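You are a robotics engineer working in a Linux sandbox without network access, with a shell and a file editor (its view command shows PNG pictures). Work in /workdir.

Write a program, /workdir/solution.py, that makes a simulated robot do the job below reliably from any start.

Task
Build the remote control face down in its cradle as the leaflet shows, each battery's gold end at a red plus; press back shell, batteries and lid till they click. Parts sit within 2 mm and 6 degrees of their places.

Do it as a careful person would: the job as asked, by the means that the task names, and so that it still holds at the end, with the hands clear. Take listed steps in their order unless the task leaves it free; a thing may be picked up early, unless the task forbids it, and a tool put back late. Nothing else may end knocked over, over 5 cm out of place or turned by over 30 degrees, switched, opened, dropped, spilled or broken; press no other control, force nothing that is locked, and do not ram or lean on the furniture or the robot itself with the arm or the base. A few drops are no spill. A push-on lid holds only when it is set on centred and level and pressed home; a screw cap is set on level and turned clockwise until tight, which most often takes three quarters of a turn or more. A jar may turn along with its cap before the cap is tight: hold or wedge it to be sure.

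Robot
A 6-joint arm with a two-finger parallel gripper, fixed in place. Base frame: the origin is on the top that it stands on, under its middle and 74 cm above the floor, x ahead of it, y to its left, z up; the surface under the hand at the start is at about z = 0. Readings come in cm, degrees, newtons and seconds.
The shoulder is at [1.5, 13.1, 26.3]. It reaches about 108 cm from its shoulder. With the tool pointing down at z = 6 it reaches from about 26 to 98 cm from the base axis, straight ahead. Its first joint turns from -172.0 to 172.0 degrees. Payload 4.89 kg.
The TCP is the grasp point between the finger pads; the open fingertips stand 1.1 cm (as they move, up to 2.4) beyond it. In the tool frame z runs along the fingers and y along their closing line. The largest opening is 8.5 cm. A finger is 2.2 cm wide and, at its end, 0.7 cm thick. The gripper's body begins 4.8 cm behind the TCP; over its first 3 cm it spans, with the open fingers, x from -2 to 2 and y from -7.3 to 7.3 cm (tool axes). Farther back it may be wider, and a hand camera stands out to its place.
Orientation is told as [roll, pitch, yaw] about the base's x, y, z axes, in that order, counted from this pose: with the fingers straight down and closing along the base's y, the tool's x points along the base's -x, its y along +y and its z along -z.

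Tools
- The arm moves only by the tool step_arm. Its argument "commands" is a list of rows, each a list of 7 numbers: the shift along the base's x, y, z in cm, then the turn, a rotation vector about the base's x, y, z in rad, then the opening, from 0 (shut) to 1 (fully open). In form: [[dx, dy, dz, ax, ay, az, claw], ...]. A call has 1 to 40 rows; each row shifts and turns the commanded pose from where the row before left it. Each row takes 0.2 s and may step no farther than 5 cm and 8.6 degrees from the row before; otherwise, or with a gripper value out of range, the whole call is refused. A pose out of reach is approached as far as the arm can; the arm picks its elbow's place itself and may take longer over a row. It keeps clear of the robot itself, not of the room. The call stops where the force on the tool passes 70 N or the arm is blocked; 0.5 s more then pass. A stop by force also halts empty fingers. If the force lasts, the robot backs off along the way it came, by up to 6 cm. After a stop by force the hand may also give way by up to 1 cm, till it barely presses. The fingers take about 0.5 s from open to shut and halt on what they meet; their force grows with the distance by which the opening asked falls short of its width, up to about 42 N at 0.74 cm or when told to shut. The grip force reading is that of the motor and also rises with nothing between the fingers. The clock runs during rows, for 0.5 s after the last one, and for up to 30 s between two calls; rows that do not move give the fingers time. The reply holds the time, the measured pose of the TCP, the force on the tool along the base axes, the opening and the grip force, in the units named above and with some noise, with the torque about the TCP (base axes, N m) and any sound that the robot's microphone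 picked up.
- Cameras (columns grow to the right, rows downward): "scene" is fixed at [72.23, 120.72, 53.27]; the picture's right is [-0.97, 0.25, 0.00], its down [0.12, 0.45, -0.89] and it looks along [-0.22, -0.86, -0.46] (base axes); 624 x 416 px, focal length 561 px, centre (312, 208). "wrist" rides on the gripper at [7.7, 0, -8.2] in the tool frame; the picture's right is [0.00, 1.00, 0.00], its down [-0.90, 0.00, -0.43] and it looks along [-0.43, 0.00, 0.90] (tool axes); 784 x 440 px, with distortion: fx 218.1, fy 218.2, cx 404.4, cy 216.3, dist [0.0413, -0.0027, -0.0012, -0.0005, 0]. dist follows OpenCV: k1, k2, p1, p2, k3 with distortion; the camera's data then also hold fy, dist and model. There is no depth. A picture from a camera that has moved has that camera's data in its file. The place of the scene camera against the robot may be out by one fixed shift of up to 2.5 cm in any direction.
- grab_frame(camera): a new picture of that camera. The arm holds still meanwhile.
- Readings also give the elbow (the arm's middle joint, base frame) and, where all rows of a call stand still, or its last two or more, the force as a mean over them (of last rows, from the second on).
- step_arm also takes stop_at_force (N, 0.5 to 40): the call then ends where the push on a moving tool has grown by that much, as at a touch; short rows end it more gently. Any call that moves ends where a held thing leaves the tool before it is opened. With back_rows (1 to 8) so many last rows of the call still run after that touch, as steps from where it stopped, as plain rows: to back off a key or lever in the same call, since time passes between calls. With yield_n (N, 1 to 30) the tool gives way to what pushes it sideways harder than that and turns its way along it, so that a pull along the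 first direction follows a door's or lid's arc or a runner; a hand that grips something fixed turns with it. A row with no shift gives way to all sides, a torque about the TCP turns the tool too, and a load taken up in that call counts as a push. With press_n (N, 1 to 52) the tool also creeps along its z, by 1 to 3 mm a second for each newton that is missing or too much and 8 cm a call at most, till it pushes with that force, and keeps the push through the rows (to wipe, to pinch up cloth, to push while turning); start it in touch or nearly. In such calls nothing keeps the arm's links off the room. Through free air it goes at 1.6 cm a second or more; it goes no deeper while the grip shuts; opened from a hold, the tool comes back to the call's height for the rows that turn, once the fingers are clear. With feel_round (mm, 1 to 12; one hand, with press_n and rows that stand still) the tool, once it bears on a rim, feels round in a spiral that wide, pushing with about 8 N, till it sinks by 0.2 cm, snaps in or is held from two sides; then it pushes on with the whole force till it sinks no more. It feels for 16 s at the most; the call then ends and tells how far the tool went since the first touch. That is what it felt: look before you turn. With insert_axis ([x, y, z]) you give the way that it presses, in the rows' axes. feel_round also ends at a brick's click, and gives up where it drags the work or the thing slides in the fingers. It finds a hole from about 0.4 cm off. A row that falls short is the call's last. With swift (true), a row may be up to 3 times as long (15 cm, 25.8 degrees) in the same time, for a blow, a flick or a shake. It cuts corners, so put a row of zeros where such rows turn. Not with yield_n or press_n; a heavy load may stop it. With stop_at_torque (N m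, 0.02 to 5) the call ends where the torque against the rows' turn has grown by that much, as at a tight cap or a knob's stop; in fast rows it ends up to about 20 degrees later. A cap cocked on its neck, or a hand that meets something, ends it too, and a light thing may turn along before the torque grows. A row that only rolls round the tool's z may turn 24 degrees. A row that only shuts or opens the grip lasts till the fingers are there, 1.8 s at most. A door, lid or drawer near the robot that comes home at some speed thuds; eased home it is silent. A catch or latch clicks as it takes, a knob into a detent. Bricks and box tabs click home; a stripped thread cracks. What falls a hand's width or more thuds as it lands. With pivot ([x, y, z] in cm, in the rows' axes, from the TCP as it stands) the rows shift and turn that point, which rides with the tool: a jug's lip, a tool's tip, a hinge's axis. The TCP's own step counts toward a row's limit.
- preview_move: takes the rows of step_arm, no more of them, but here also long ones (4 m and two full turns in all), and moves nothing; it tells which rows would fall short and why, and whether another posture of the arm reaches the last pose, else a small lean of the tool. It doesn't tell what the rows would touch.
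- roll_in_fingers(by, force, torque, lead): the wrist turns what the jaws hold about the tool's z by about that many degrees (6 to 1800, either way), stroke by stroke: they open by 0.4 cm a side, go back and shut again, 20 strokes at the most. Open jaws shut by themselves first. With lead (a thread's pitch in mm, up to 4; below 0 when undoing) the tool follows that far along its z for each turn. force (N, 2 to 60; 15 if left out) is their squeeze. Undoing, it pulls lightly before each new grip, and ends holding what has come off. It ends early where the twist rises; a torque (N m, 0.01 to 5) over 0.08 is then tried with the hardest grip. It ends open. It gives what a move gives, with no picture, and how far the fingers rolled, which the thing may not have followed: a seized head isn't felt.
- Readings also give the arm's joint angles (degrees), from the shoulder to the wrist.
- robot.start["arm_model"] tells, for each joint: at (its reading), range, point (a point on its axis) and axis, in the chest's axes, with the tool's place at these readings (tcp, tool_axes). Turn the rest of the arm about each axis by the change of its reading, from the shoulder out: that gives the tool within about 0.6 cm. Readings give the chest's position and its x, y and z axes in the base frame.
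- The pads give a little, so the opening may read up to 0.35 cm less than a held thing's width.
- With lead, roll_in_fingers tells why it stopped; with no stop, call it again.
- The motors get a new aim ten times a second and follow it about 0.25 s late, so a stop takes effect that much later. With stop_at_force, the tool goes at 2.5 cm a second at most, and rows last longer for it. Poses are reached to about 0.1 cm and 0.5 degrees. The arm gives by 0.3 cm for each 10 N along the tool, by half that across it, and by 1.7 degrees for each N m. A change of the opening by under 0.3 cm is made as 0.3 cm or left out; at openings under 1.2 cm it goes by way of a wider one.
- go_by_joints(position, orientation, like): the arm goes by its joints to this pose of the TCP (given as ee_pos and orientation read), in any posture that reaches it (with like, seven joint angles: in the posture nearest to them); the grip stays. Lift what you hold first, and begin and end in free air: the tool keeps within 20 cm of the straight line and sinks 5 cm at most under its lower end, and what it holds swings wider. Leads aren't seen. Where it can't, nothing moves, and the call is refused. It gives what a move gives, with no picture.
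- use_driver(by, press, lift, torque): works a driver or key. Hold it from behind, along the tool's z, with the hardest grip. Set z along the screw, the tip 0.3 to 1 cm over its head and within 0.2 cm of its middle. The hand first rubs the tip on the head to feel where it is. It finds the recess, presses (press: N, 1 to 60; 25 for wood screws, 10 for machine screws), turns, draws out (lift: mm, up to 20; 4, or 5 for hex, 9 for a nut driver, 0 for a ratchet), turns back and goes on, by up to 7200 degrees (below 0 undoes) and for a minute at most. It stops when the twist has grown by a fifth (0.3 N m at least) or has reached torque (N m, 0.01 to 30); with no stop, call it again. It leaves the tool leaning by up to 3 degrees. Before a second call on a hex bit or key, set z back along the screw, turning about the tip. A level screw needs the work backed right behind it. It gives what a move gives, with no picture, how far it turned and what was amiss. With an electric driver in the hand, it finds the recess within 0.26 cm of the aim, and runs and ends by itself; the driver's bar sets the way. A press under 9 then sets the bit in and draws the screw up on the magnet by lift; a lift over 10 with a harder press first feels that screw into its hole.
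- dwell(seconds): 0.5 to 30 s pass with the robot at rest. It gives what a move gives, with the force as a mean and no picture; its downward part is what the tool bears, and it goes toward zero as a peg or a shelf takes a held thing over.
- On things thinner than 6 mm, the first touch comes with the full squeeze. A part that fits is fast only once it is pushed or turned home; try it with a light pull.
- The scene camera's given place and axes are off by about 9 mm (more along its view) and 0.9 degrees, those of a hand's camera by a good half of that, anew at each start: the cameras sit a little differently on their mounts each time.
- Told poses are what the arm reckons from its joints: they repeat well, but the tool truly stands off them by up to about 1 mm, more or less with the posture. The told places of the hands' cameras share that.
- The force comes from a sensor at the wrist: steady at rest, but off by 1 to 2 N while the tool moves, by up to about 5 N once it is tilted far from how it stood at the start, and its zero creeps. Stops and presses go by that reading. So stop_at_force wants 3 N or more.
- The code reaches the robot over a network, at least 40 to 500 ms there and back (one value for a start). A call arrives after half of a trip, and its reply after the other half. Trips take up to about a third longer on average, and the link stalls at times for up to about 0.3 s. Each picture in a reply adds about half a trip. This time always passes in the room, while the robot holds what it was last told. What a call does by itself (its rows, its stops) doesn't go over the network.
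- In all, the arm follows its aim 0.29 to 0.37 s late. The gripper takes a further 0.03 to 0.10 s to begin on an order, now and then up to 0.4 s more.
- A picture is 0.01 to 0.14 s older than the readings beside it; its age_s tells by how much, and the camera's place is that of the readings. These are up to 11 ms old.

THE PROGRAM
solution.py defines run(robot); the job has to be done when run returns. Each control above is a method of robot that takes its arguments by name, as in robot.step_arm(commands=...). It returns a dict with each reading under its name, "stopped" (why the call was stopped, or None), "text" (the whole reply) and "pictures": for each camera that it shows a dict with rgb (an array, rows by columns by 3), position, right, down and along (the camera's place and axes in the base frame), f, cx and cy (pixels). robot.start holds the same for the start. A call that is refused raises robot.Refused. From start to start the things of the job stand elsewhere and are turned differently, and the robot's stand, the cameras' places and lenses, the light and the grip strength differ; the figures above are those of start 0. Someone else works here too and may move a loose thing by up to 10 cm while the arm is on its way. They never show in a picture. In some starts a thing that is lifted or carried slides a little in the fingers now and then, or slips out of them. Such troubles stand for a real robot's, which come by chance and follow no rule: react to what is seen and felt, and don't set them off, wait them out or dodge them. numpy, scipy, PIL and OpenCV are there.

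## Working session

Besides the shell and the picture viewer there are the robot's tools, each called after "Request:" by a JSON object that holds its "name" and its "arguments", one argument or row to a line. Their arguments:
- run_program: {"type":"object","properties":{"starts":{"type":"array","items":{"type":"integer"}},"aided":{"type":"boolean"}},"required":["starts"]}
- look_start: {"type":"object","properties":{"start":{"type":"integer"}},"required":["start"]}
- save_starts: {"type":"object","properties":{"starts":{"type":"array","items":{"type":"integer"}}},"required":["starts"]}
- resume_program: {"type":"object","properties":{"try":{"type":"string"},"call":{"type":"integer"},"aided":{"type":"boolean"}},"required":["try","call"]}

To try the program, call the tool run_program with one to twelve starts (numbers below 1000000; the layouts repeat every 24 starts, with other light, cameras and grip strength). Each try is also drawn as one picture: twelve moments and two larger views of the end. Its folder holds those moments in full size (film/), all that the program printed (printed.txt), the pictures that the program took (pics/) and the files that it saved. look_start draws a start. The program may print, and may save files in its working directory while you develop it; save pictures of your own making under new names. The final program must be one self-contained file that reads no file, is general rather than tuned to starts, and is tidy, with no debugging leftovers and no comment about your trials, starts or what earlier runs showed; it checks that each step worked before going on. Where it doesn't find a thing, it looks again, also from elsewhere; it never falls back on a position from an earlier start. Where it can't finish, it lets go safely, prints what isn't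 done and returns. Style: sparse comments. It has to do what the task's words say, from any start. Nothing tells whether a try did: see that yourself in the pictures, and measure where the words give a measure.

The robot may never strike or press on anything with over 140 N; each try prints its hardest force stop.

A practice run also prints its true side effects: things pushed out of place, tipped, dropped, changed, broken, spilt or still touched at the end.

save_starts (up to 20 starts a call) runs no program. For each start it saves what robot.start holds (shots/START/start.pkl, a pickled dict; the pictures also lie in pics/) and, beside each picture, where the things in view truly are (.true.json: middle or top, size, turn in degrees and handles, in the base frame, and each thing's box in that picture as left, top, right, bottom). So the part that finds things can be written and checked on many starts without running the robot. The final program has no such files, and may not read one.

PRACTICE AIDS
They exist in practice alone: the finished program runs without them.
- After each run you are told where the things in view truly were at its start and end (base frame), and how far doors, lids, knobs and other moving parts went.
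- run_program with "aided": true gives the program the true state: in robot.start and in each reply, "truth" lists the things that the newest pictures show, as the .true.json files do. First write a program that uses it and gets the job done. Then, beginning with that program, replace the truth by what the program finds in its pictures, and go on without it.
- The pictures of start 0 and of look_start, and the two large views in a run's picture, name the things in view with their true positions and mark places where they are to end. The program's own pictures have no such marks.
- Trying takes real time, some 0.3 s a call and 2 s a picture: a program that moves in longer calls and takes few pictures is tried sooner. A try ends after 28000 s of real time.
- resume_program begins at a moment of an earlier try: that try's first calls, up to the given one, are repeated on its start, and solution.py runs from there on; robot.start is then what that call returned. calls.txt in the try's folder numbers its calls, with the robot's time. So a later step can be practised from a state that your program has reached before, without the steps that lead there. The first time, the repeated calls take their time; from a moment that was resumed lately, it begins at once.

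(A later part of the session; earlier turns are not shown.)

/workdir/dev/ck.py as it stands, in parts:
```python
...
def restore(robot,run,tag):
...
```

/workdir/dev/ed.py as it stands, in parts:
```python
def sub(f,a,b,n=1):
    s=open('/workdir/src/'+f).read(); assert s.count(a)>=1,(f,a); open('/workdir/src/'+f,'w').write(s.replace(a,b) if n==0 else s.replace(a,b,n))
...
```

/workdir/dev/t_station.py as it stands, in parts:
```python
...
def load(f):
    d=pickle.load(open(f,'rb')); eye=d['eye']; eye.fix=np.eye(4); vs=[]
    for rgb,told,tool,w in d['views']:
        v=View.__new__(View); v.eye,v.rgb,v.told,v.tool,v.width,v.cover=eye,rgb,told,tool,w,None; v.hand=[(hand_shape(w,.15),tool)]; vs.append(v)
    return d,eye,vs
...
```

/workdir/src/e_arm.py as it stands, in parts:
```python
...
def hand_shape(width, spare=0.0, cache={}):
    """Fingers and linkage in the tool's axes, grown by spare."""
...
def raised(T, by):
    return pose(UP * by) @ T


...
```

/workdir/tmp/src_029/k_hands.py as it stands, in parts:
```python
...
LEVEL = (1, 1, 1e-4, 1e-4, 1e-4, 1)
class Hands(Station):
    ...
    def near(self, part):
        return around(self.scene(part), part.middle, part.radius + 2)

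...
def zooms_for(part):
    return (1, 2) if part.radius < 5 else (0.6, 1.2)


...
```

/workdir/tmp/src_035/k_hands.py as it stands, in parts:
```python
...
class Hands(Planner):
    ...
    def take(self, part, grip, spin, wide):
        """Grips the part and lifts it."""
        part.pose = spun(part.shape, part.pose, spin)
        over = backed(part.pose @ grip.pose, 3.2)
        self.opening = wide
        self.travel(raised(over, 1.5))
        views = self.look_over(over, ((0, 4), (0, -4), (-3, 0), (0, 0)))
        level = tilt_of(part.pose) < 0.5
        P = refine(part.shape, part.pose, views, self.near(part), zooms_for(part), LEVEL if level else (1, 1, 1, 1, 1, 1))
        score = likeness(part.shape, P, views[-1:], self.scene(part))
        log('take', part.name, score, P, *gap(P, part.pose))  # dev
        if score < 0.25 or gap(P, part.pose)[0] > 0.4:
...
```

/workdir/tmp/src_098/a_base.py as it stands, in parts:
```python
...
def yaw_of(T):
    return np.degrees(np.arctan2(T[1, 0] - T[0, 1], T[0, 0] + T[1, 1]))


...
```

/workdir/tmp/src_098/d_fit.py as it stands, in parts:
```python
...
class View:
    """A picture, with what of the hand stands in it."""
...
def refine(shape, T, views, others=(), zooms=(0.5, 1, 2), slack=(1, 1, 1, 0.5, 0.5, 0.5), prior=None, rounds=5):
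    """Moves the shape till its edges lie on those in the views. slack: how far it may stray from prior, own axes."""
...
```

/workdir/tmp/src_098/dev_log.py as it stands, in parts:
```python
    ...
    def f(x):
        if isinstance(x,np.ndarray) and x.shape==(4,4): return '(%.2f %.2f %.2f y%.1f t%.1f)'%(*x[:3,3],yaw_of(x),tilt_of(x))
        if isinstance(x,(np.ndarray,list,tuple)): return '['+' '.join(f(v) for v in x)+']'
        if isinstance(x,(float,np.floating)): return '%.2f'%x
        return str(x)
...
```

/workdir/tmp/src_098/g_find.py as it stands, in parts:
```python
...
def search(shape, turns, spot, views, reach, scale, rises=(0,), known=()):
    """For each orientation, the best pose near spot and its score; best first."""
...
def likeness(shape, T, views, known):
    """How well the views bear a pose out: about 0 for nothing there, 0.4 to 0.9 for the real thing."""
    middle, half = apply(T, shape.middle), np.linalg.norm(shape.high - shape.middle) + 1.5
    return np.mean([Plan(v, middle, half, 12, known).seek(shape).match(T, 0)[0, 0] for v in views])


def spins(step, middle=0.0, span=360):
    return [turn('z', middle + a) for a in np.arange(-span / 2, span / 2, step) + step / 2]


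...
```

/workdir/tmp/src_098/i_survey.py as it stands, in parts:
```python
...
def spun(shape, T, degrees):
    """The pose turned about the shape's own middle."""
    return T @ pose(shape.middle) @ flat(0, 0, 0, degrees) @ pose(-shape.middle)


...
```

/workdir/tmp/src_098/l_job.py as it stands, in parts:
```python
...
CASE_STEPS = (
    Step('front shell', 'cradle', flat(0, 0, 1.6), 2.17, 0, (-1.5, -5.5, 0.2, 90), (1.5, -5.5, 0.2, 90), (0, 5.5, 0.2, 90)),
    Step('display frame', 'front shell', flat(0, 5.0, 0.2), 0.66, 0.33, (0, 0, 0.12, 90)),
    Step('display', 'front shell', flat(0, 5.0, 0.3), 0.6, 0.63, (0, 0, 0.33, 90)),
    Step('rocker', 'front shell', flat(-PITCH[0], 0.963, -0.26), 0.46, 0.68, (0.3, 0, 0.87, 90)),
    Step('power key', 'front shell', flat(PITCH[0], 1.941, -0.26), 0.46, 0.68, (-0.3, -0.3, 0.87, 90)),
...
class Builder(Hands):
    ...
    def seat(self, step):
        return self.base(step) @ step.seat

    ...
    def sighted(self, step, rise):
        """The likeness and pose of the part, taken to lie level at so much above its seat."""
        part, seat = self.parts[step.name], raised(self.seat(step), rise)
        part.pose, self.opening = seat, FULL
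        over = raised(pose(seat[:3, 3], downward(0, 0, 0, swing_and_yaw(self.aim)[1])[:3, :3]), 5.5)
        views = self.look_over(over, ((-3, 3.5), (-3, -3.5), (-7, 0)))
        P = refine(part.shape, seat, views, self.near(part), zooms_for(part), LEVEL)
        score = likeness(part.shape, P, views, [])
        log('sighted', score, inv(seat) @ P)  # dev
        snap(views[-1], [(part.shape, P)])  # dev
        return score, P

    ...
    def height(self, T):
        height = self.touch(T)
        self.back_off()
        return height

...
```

View /workdir/tmp/s.png

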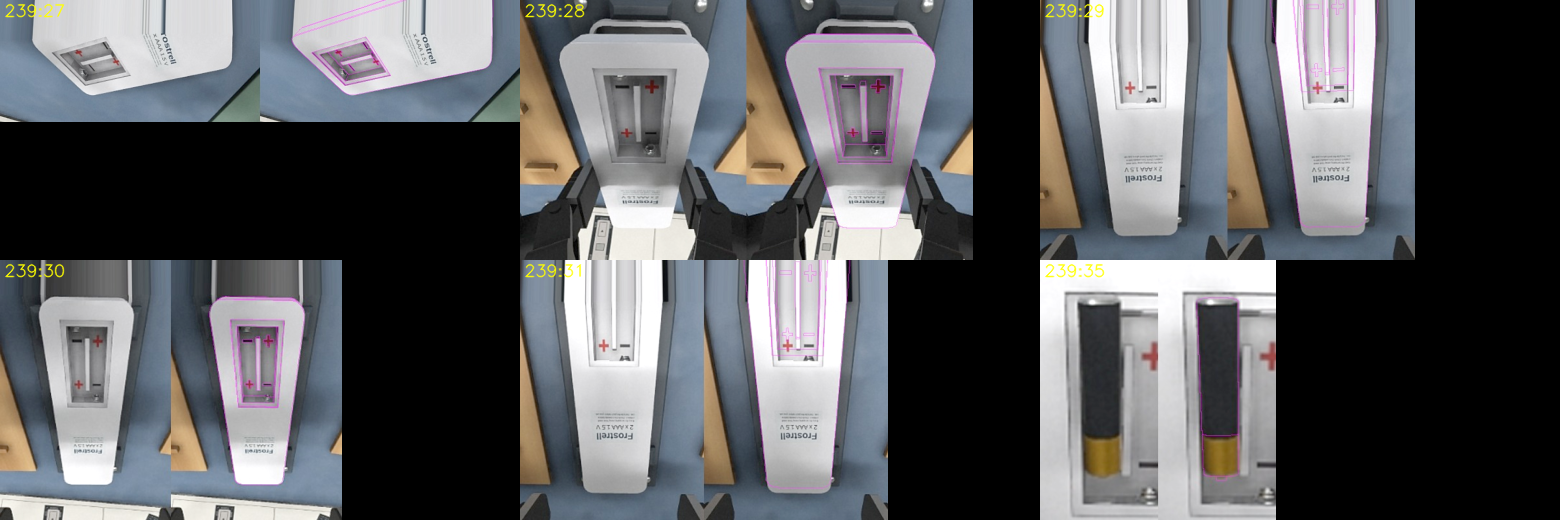

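```bash
cd /workdir && python3 - <<'EOF'
import glob,re,collections,numpy as np
sc=collections.defaultdict(list); noclick=[]; stuck=collections.defaultdict(list)
for r in sorted(glob.glob('runs/0[6-9]*')+glob.glob('runs/1*')):
    try: t=open(r+'/log.txt').read()
    except: continue
    if 'checkpoint front_shell' not in t: continue
    secs=t.split('== checkpoint ')[1:]
    for s in secs:
        n=s.split()[0]; L=[l for l in s.split('\n') if not l.startswith('  snap')]
        si=[l for l in L if l.startswith('sighted')]
        if si and s is not secs[-1] or si and 'END' in s and 'STOPPED' not in s:
            if n!='circuit_board': sc[n].append(float(si[-1].split()[1]))
            if n in('back_shell','first_battery','second_battery','battery_lid') and not re.search('heard.*(snap|click)',s): noclick.append((r[5:],n))
        for i,l in enumerate(L):
            if l.startswith('!stuck') and i+2<len(L) and L[i+1].startswith('['):
                stuck[n].append((r[5:],l[7:],L[i+1][:18],L[i+2][4:32],[x for x in L[i+3:i+4]]))
for n,v in sc.items(): print(n,len(v),np.percentile(v,[0,5,25,50,100]).round(2))
print(noclick)
for n,v in stuck.items(): print(n,len(v))
for x in stuck['back_shell'][-26:]: print(*x)
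EOF
grep -n "def zooms_for" -A4 src/*.py; grep -n "def back_shape" -A22 src/c_parts.py
```

```text
front_shell 118 [0.58 0.77 0.8  0.81 0.85]
display_frame 118 [0.52 0.59 0.61 0.62 0.68]
display 117 [0.72 0.77 0.79 0.8  0.85]
rocker 117 [0.39 0.52 0.56 0.58 0.65]
power_key 116 [0.46 0.5  0.55 0.57 0.68]
key_mat 116 [0.41 0.45 0.49 0.51 0.62]
infrared_window 116 [0.48 0.52 0.58 0.62 0.71]
back_shell 116 [0.54 0.72 0.75 0.77 0.8 ]
first_battery 114 [0.31 0.46 0.51 0.56 0.68]
second_battery 113 [0.23 0.46 0.5  0.53 0.65]
battery_lid 113 [0.18 0.25 0.28 0.3  0.37]
[('102_start239', 'back_shell'), ('102_start239', 'second_battery')]
display_frame 2
back_shell 39
infrared_window 11
front_shell 21
073_start156 .27 [-.03 -.09 -.17] s (.01 .08 .18 y1.5 t0.8) [.90 ['sighted .75 (.01 -.01 .00 y0.1 t0.0)']
079_start161 .21 [-.12 -.09 -.13] s (.09 -.03 .17 y-.2 t0.9) [1. ['sighted .78 (.09 -.03 .00 y-.1 t0.1)']
079_start162 .28 [-.12 .08 -.21] No (-.01 -.10 .16 y-.1 t0.6) [1 ['sighted .77 (.00 -.04 .00 y-.6 t0.0)']
079_start167 .31 [.09 -.16 -.65] No (-.01 .27 -.27 y-2.7 t0.8) [ ['sighted .77 (.01 .07 .00 y-.6 t0.0)']
079_start172 .52 [-.06 -.13 -.01] s (.07 -.01 .48 y0.1 t1.0) [-. ['sighted .78 (.08 .06 .00 y-.0 t0.0)']
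079_start173 .47 [-.11 -.14 .04] st (.10 .03 .59 y0.1 t0.9) [-.7 ['sighted .77 (.10 .04 .00 y-.0 t0.0)']
087_start175 .40 [-.07 -.09 -.15] s (.02 -.02 .17 y0.8 t1.0) [1. ['sighted .77 (.06 -.03 .00 y0.0 t0.0)']
087_start177 .20 [-.03 .13 -.29] st (-.07 -.11 .00 y-.3 t0.2) [- ['sighted .77 (-.05 -.08 .00 y-.2 t0.0)']
087_start178 .41 [-.12 .05 -.16] No (.00 -.11 .32 y-2.2 t0.3) [. ['sighted .77 (.01 -.03 .00 y-.8 t0.0)']
087_start180 .22 [-.02 -.09 -.19] s (.03 .10 .15 y1.9 t0.7) [2.3 ['sighted .74 (.02 -.05 .00 y0.3 t0.0)']
087_start181 .20 [-.09 .03 -.35] st (-.01 -.05 -.05 y-1.7 t0.5)  ['sighted .76 (.00 -.09 .00 y-.7 t0.0)']
087_start182 .26 [-.14 -.11 .00] st (.12 -.04 .20 y0.2 t0.6) [.2 ['sighted .75 (.13 .00 .00 y-.0 t0.0)']
092_start197 .22 [.05 .06 -.05] sto (-.11 .05 .28 y-.1 t0.6) [-1 ['sighted .65 (-.08 .03 .00 y-.2 t0.0)']
093_start198 .21 [-.07 -.09 -.27] s (.05 .05 .05 y0.9 t1.1) [1.3 ['sighted .76 (.05 -.03 .00 y0.0 t0.0)']
098_start213 .25 [.01 .04 -.20] sto (.03 .00 .15 y-1.5 t0.7) [.6 ['sighted .70 (.03 -.09 .00 y-.7 t0.0)']
098_start217 .22 [.08 -.06 -.18] st (-.03 .05 .15 y-.2 t0.6) [-1 ['sighted .77 (-.03 .08 .00 y0.1 t0.0)']
099_start222 .33 [-.06 -.16 -.15] s (.10 .07 .15 y-.6 t1.2) [.20 ['sighted .80 (.11 .08 .00 y-.3 t0.0)']
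099_start224 .21 [-.11 .13 -.02] st (-.04 -.12 .25 y0.7 t0.8) [- ['sighted .65 (-.01 -.08 .00 y0.5 t0.0)']
099_start225 .24 [-.02 .10 -.21] st (-.05 -.07 .14 y-.1 t0.8) [- ['sighted .77 (-.06 -.04 .00 y-.1 t0.0)']
099_start227 .42 [-.08 .11 -.11] No (-.01 -.14 .38 y-1.0 t0.9) [ ['sighted .74 (.02 -.06 .00 y-.7 t0.0)']
099_start229 .21 [-.11 -.03 -.17] s (.04 -.05 .13 y0.3 t0.3) [1. ['sighted .76 (.06 -.03 .00 y0.1 t0.0)']
102_start220 .21 [-.12 .03 -.25] No (.04 -.11 .03 y-1.2 t0.4) [6 ['sighted .75 (.03 -.06 .00 y-.6 t0.0)']
102_start232 .24 [-.08 .08 -.18] st (-.03 -.07 .11 y0.2 t0.2) [. ['sighted .77 (-.05 -.11 .00 y-.1 t0.0)']
102_start238 .27 [-.09 -.09 -.22] s (.06 .06 .13 y0.8 t0.5) [.10 ['sighted .79 (.08 -.02 .00 y0.2 t0.0)']
102_start239 .39 [.30 -.32 -.37] st (.01 .62 -.06 y-2.8 t0.3) [- ['sighted .52 (.01 -.17 .00 y-.9 t0.0)']
102_start241 .28 [-.02 .06 -.19] st (.00 -.04 .18 y1.6 t0.5) [-. ['sighted .76 (-.03 -.07 .00 y0.6 t0.0)']
src/k_plan.py:6:def zooms_for(part):
src/k_plan.py-7-    return (1, 2) if part.radius < 5 else (0.6, 1.2)
src/k_plan.py-8-
src/k_plan.py-9-
src/k_plan.py-10-def upright(shape, T):
56:def back_shape():
57-    outer = rect(5.48, 16.18, r=0.78)
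58-    s = Shape().prism(outer, 1.42, 1.6, 'white', [rect(3.17, 5.52, 0, BAY)])
59-    s.prism(outer, 0.36, 1.42, 'white', [rect(2.55, 4.86, 0, BAY)]).prism(outer, 0.25, 0.36, 'white')
60-    s.prism(rect(4.96, 15.7, r=0.55), 0, 0.25, 'white').box(0.25, 3.4, 0, BAY, 0.36, 0.85, 'white')
61-    arm = np.array([(0.08, 0.08), (0.08, 0.34), (-0.08, 0.34)])
62-    plus = np.vstack([arm @ turn('z', a)[:2, :2].T for a in (0, 90, 180, 270)])
63-    for k in SIDES:
64-        s.mark(plus + (k * 0.71, BAY + k * 1.45), 0.36, 'red')
65-        s.mark(rect(0.68, 0.16, -k * 0.71, BAY + k * 1.45), 0.36, 'black')
66-    return s.done()
67-
68-
69-def battery_shape():
70-    s = Shape().prism(disc(0.51), -2.145, 0.99, 'black', T=ALONG_Y).prism(disc(0.51), 0.99, 2.07, 'gold', T=ALONG_Y)
71-    return s.prism(disc(0.15), 2.07, 2.24, 'steel', T=ALONG_Y).done('gold')
72-
73-
74-def wooden(*blocks):
75-    s = Shape()
76-    for block in blocks:
77-        s.box(*block, 'wood')
78-    return s.done()
```

```bash
cd /workdir && sed -n 140,260p src/k_hands.py; grep -n "clicked" src/*.py
```

```text
        self.held, self.hold, self.origin = part, inv(self.tool) @ part.pose, self.tool
        self.hold[1, 3] -= (self.hold @ grip.pose)[1, 3]
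        self.load = np.c_[apply(self.hold, part.shape.points(2.0)), np.zeros(len(part.shape.points(2.0)))]
        self.move(raised(self.aim, 1.0), pace=0.5, rest=0)
        self.rise_to(2.1)
        if self.reply['grip_force'] < 1:
            self.lose(self.origin)
        part.misses.pop()

    def check_hold(self, others=()):
        """Sees whether the part still sits in the fingers as it was taken, and measures it anew where it has slid."""
        part, view = self.held, self.look()
        if self.reply['grip_force'] < 1.5:
            self.lose(self.tool)
        axes, zooms = np.abs(self.hold[:3, :3].T), zooms_for(part)
        taken = view.tool @ self.hold
        P = refine(part.shape, taken, [view], others, zooms, np.r_[axes @ (0.15, 0.1, 1e-4), axes @ (1e-4, 1e-4, 0.05)])
        shift = (inv(view.tool) @ P - self.hold)[:3, 3]
        log('hold', likeness(part.shape, P, [view], []), twist_of(inv(view.tool) @ P @ inv(self.hold))[3:] * 57.3, shift, self.width, self.reply['grip_force'])  # dev
        snap(view, [(part.shape, P)])  # dev
        if abs(shift[0]) > 0.13:
            P = refine(part.shape, taken @ pose(self.hold[2, :3] * shift[0]), [view], others, zooms,
                       np.r_[axes @ (0.01, 1e-4, 1), axes @ (1e-4, 0.2, 1e-4)])
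            log('!SLID', likeness(part.shape, P, [view], []), twist_of(inv(view.tool) @ P @ inv(self.hold))[3:] * 57.3, (inv(view.tool) @ P - self.hold)[:3, 3])  # dev
            snap(view, [(part.shape, P)])  # dev
            self.hold = inv(view.tool) @ P
            if gap(P, taken)[1] > 6:
                raise Trouble(f'the {part.name} has turned in the fingers')
        elif part.shape is BOARD and gap(P, taken)[1] > 0.7:  # it can swivel about its round buzzer
            self.hold = inv(view.tool) @ P

    def let_go(self):
        part, width = self.held, self.width
        part.pose, self.held = self.tool @ self.hold, None
        if part.shape is not LID:  # a narrow gap guides the others, but a thin plate rattles in it
            self.grip(self.opening + 0.34)
        self.grip(width + 0.5)
        self.load = np.zeros((0, 4))
        self.move(backed(self.aim, 0.8), pace=0.4, rest=0)
        self.move(backed(self.aim, 2.7), pace=2)

    def set_down(self, goal):
        self.carry(raised(goal, 2.2))
        self.move(raised(goal, 0.9), pace=1.5)
        self.creep(goal, 4)
        self.let_go()

    def put_back(self):
        """Returns the held part to where it was taken, however it now hangs."""
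        part = self.held
        bottoms = [apply(T, part.shape.a)[:, 2].min() for T in (part.pose, self.origin @ self.hold)]
        self.set_down(raised(self.origin, max(bottoms[0] - bottoms[1], 0)))
        part.doubt = 4.0

    def drag(self, part, T, way):
        """Draws the part along under a light press of the fingertips."""
        part.misses.append(T)
        self.come_down(T)
        self.follow([self.aim] * 3 + self.line(self.aim, pose(way) @ self.aim, 0.3), press_n=4, insert_axis=[0, 0, -1])
        log('dragged', self.tool[:3, 3] - T[:3, 3], self.reply['stopped'], self.reply['ft_force'])  # dev
        part.pose = pose(np.r_[(self.tool - T)[:2, 3], 0]) @ part.pose
        self.aim = self.tool
        self.back_off()

    def shift(self, part):
        """Moves a part to a free spot, as upright as can be; tells whether there was a way to."""
        plan = self.choose_shift(part)
        if plan:
            self.take(part, *plan[:2])
            self.set_down(plan[2])
            self.fallen(part, part.pose, 4.0)
            part.shifts += 1
            self.rise_to(HIGH)
        return bool(plan)

    def clear_round(self, part, margin):
        """Moves a loose part that is in the way of another; tells whether there was one."""
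        return any(self.find(other, [other.middle]) and other in self.neighbours(part, margin)
                   and not self.neighbours(other, 0) and self.shift(other) for other in self.neighbours(part, margin))

    def free(self, part):
        """Brings a part that cannot be taken as it lies to where it can."""
        if len(part.misses) % 4 < 3 and self.shift(part) or self.clear_round(part, 1.5):
            return
        drag = self.choose_drag(part)
        if drag:
            self.drag(part, *drag)
        elif not self.shift(part):
            raise Trouble(f'there is no way to grip the {part.name}')
src/e_arm.py:75:        self.bias, self.clicked = np.zeros(3), False
src/e_arm.py:138:            self.clicked |= any(sound in str(self.reply.get('heard')) for sound in ('snap', 'click'))
src/l_job.py:9:    proud: how far it stands out till it is clicked home."""
src/l_job.py:104:                if not self.clicked:
src/l_job.py:109:        return self.clicked and sunk or abs(self.height(top)) < (0.15 + leeway if self.clicked else 0.04)
src/l_job.py:157:            score, P = self.sighted(step, step.proud * (not self.clicked))
src/l_job.py:223:        part.pose, self.clicked = spun(part.shape, part.pose, spin), False
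src/l_job.py:253:        self.clicked = False
src/l_job.py:261:            in_the_way = astray and not self.clicked and any(k % 4 == 3 or not self.parts[s.name].seated for s in hidden)
```

```bash
cd /workdir && cat > tmp/e.py <<'EOF'
from ed import *
sub('l_job.py',"        return self.clicked and sunk or abs(self.height(top)) < (0.15 + leeway if self.clicked else 0.04)","        return self.clicked and (sunk or abs(self.height(top)) < 0.15 + leeway)")
sub('l_job.py',"        part.pose, self.clicked = spun(part.shape, part.pose, spin), False\n","        part.pose = spun(part.shape, part.pose, spin)\n")
sub('k_hands.py',"        part.misses.pop()\n","        part.misses.pop()\n        self.clicked = False\n")
sub('l_job.py',"""        P = refine(part.shape, seat, views, self.near(part), zooms_for(part), LEVEL)
        score = likeness(part.shape, P, views, [])
""","""        starts = [seat]
        if part.radius > 5:
            starts.append(search(part.shape, spins(2, yaw_of(seat), 10), part.middle, views, 1.3, 8)[0][1])
        poses = [refine(part.shape, T, views, self.near(part), zooms_for(part), LEVEL) for T in starts]
        score, P = max(((likeness(part.shape, P, views, []), P) for P in poses), key=lambda found: found[0])
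""")
EOF
PYTHONPATH=dev python3 tmp/e.py; ls runs/102_start239/pics | grep png | awk -F_ '$1>440 && $1<480' | tr '\n' ' '; export OMP_NUM_THREADS=1; python3 - <<'EOF'
import sys,json,time; sys.path[:0]=['/workdir/src','/workdir/dev']
from ck import *
class R: start=None; Refused=Exception
b=restore(R,'102_start239','back_shell'); print({n:round(p.radius,1) for n,p in b.parts.items()})
def view(f):
    d=json.load(open(f)); d['rgb']=cv2.imread(f[:-4]+'png')[...,::-1]; v=View(b.eye,d); v.tool=v.told@inv(b.mount); v.hand=[(hand_shape(8.5,.15),v.tool)]; return v
fs=sorted(f for f in glob.glob('runs/102_start239/pics/*.json') if 445<int(f.split('/')[-1].split('_')[0])<475)
step=CASE_STEPS[8]; part=b.parts['back shell']; seat=raised(b.seat(step),.12); part.pose=seat
for vs in (fs[:3],fs[-3:]):
    views=[view(f) for f in vs]; t=time.time()
    S=search(part.shape, spins(2, yaw_of(seat), 10), part.middle, views, 1.3, 8)[0][1]; print(time.time()-t)
    for T in (seat,S):
        P=refine(part.shape,T,views,b.near(part),zooms_for(part),LEVEL); print(round(likeness(part.shape,P,views,[]),2),(inv(seat)@P)[:3,3].round(2),round(yaw_of(inv(seat)@P),1))
EOF
```

```text
452_wrist.png 454_wrist.png 456_wrist.png 458_wrist.png 460_wrist.png 462_wrist.png 464_wrist.png 466_wrist.png 469_wrist.png 471_wrist.png 473_wrist.png {'filter': np.float64(8.8), 'circuit board': np.float64(6.0), 'battery lid': np.float64(3.1), 'front shell': np.float64(8.6), 'back shell': np.float64(8.6), 'display': np.float64(2.6), 'display frame': np.float64(3.0), 'key mat': np.float64(3.8), 'rocker': np.float64(2.0), 'power key': np.float64(1.2), 'infrared window': np.float64(1.6), 'first battery': np.float64(2.3), 'second battery': np.float64(2.3)}
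0.15684127807617188
-0.05 [0.03 0.12 0.  ] -0.7
-0.02 [ 0.02 -1.25  0.  ] -0.7
0.18030023574829102
0.0 [0. 0. 0.] 0.0
0.0 [-0.01 -1.77  0.  ] -4.0
```

```bash
cd /workdir && for n in 452 454 456 458 469 473; do cat runs/102_start239/pics/${n}_wrist.json | cut -c1-200; echo; done; python3 -c "
import cv2; print(cv2.imread('runs/102_start239/pics/452_wrist.png').shape)"; ls runs/102_start239/pics | grep png | awk -F_ '$1>480 && $1<720' | tr '\n' ' ' | sed 's/_wrist.png//g'; grep -n grab runs/102_start239/calls.txt | awk -F: '$1>420 && $1<480' | cut -d: -f1 | tr '\n' ' '; grep -c . runs/102_start239/calls.txt; grep grab runs/102_start239/calls.txt | awk '$1<449' | wc -l
```

```text
{"position": [59.61, 24.37, 16.6], "right": [0.7027, 0.7114, 0.0001], "down": [0.6421, -0.6343, 0.4304], "along": [0.3063, -0.3024, -0.9026], "f": 218.1, "cx": 404.4, "cy": 216.3, "fy": 218.2, "dist":

{"position": [54.71, 19.5, 16.58], "right": [0.7028, 0.7115, 0.0005], "down": [0.6419, -0.6343, 0.4308], "along": [0.3068, -0.3025, -0.9024], "f": 218.1, "cx": 404.4, "cy": 216.3, "fy": 218.2, "dist":

{"position": [59.99, 19.12, 16.61], "right": [0.7024, 0.7118, -0.0002], "down": [0.6425, -0.634, 0.4303], "along": [0.3062, -0.3024, -0.9027], "f": 218.1, "cx": 404.4, "cy": 216.3, "fy": 218.2, "dist"

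{"position": [63.84, 20.31, 16.15], "right": [0.7023, 0.7119, -0.0001], "down": [0.6426, -0.6339, 0.4304], "along": [0.3064, -0.3024, -0.9026], "f": 218.1, "cx": 404.4, "cy": 216.3, "fy": 218.2, "dist

{"position": [90.45, 52.79, 15.37], "right": [0.0006, -1.0, -0.0038], "down": [-0.9678, -0.0015, 0.2516], "along": [-0.2516, 0.0035, -0.9678], "f": 218.1, "cx": 404.4, "cy": 216.3, "fy": 218.2, "dist"

{"position": [87.54, 36.02, 11.39], "right": [-0.998, 0.0634, -0.0001], "down": [0.0476, 0.7507, 0.6588], "along": [0.0419, 0.6576, -0.7522], "f": 218.1, "cx": 404.4, "cy": 216.3, "fy": 218.2, "dist":

(440, 784, 3)
491 493 495 497 499 501 509 511 513 526 529 531 533 535 537 539 541 543 545 547 549 551 561 570 572 574 584 586 588 596 598 600 610 612 614 621 623 625 636 638 640 647 649 651 662 664 666 668 670 672 674 676 678 680 696 698 700 702 704 706 708 715 422 424 426 428 430 432 439 449 451 453 455 457 459 466 468 470 1708
130
```

```bash
cd /workdir; ls src dev; wc -l src/*; df -h /workdir | tail -1
```

```text
dev:
A
L
P
R
S
T
__pycache__
ba.py
ba2.py
basic.py
build.py
ck.py
collect.py
data.py
ed.py
fing.py
mapit.py
meas.py
mk_station.py
models0.py
peek.py
pfit.py
probe.py
snaps.py
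snapx.py
t_cal.py
t_fp.py
t_fr.py
t_ir.py
t_ir2.py
t_leaf.py
t_map.py
t_mount.py
t_moved.py
t_pin.py
t_plan.py
t_sight.py
t_spots.py
t_station.py
view.py

src:
__pycache__
a_base.py
b_shape.py
c_parts.py
d_fit.py
dev_log.py
e_arm.py
f_world.py
g_find.py
h_station.py
i_survey.py
j_grips.py
k_hands.py
k_plan.py
l_job.py
      0 src/__pycache__
     69 src/a_base.py
    107 src/b_shape.py
    104 src/c_parts.py
    188 src/d_fit.py
     23 src/dev_log.py
    175 src/e_arm.py
    135 src/f_world.py
    183 src/g_find.py
     78 src/h_station.py
    132 src/i_survey.py
    115 src/j_grips.py
    229 src/k_hands.py
    255 src/k_plan.py
    309 src/l_job.py
   2102 total
/dev/vda        252G   75G  6.8G  92% /wc: src/__pycache__: Is a directory
```

```bash
cd /workdir; diff -r tmp/src_098 src | head -200
```

```text
Binary files tmp/src_098/__pycache__/e_arm.cpython-313.pyc and src/__pycache__/e_arm.cpython-313.pyc differ
diff -r tmp/src_098/e_arm.py src/e_arm.py
77,81c77,78
<         picture = robot.start['pictures']['wrist']
<         self.eye = Eye(picture)
<         # The camera may be told to sit farther along its view than usual.
<         ahead = (apply(inv(self.tool), np.array(picture['position'])) - MOUNT[:3, 3])[2] / MOUNT[2, 2]
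<         self.mount = MOUNT @ pose((0, 0, ahead * (abs(ahead) > 0.05)))
---
>         self.eye, self.offsets = Eye(robot.start['pictures']['wrist']), []
>         self.set_mount(robot.start['pictures']['wrist'])
159a157,165
>     def set_mount(self, picture):
>         """The camera may be told to sit off its usual place. That shift turns with the tool; the readings' bias doesn't."""
>         R = self.tool[:3, :3]
>         self.offsets.append(np.c_[R, np.eye(3), picture['position'] - (self.reply['ee_pos'] + R @ MOUNT[:3, 3])])
>         rows = np.vstack([*self.offsets, np.diag([0, 0, 0, 0.5, 0.5, 1.5, 0])])
>         shift = np.linalg.lstsq(rows[:, :6], rows[:, 6], rcond=None)[0][:3]
>         self.mount = pose(shift * (np.linalg.norm(shift) > 0.06)) @ MOUNT
>         if len(self.offsets) in (1, 8, 14): log('mount', shift, self.bias)  # dev
> 
161a168,169
>         if len(self.offsets) < 14:
>             self.set_mount(picture)
diff -r tmp/src_098/k_hands.py src/k_hands.py
147a148
>         self.clicked = False
diff -r tmp/src_098/l_job.py src/l_job.py
83,84c83,87
<         P = refine(part.shape, seat, views, self.near(part), zooms_for(part), LEVEL)
<         score = likeness(part.shape, P, views, [])
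---
>         starts = [seat]
>         if part.radius > 5:
>             starts.append(search(part.shape, spins(2, yaw_of(seat), 10), part.middle, views, 1.3, 8)[0][1])
>         poses = [refine(part.shape, T, views, self.near(part), zooms_for(part), LEVEL) for T in starts]
>         score, P = max(((likeness(part.shape, P, views, []), P) for P in poses), key=lambda found: found[0])
109c112
<         return self.clicked and sunk or abs(self.height(top)) < (0.15 + leeway if self.clicked else 0.04)
---
>         return self.clicked and (sunk or abs(self.height(top)) < 0.15 + leeway)
223c226
<         part.pose, self.clicked = spun(part.shape, part.pose, spin), False
---
>         part.pose = spun(part.shape, part.pose, spin)
```

```bash
cd /workdir; du -sh runs tmp shots 2>/dev/null; ls runs | wc -l; du -s runs/* | sort -n | tail -5; ls runs | sed 's/_.*//' | sort | uniq -c | tail -30
```

```text
73G	runs
510M	tmp
151M	shots
271
575540	runs/098_start219
669464	runs/047_start72
837980	runs/073_start149
913952	runs/102_start239
949688	runs/047_start80
      1 070
      1 071
      2 072
     12 073
      1 074
      1 075
      1 076
      1 077
      1 078
     12 079
      1 080
      1 081
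      1 082
      1 083
      1 084
      1 085
      1 086
     12 087
      1 088
      1 089
      1 090
      1 091
     12 092
     12 093
      1 095
      1 096
      1 097
     12 098
     12 099
     12 102
```

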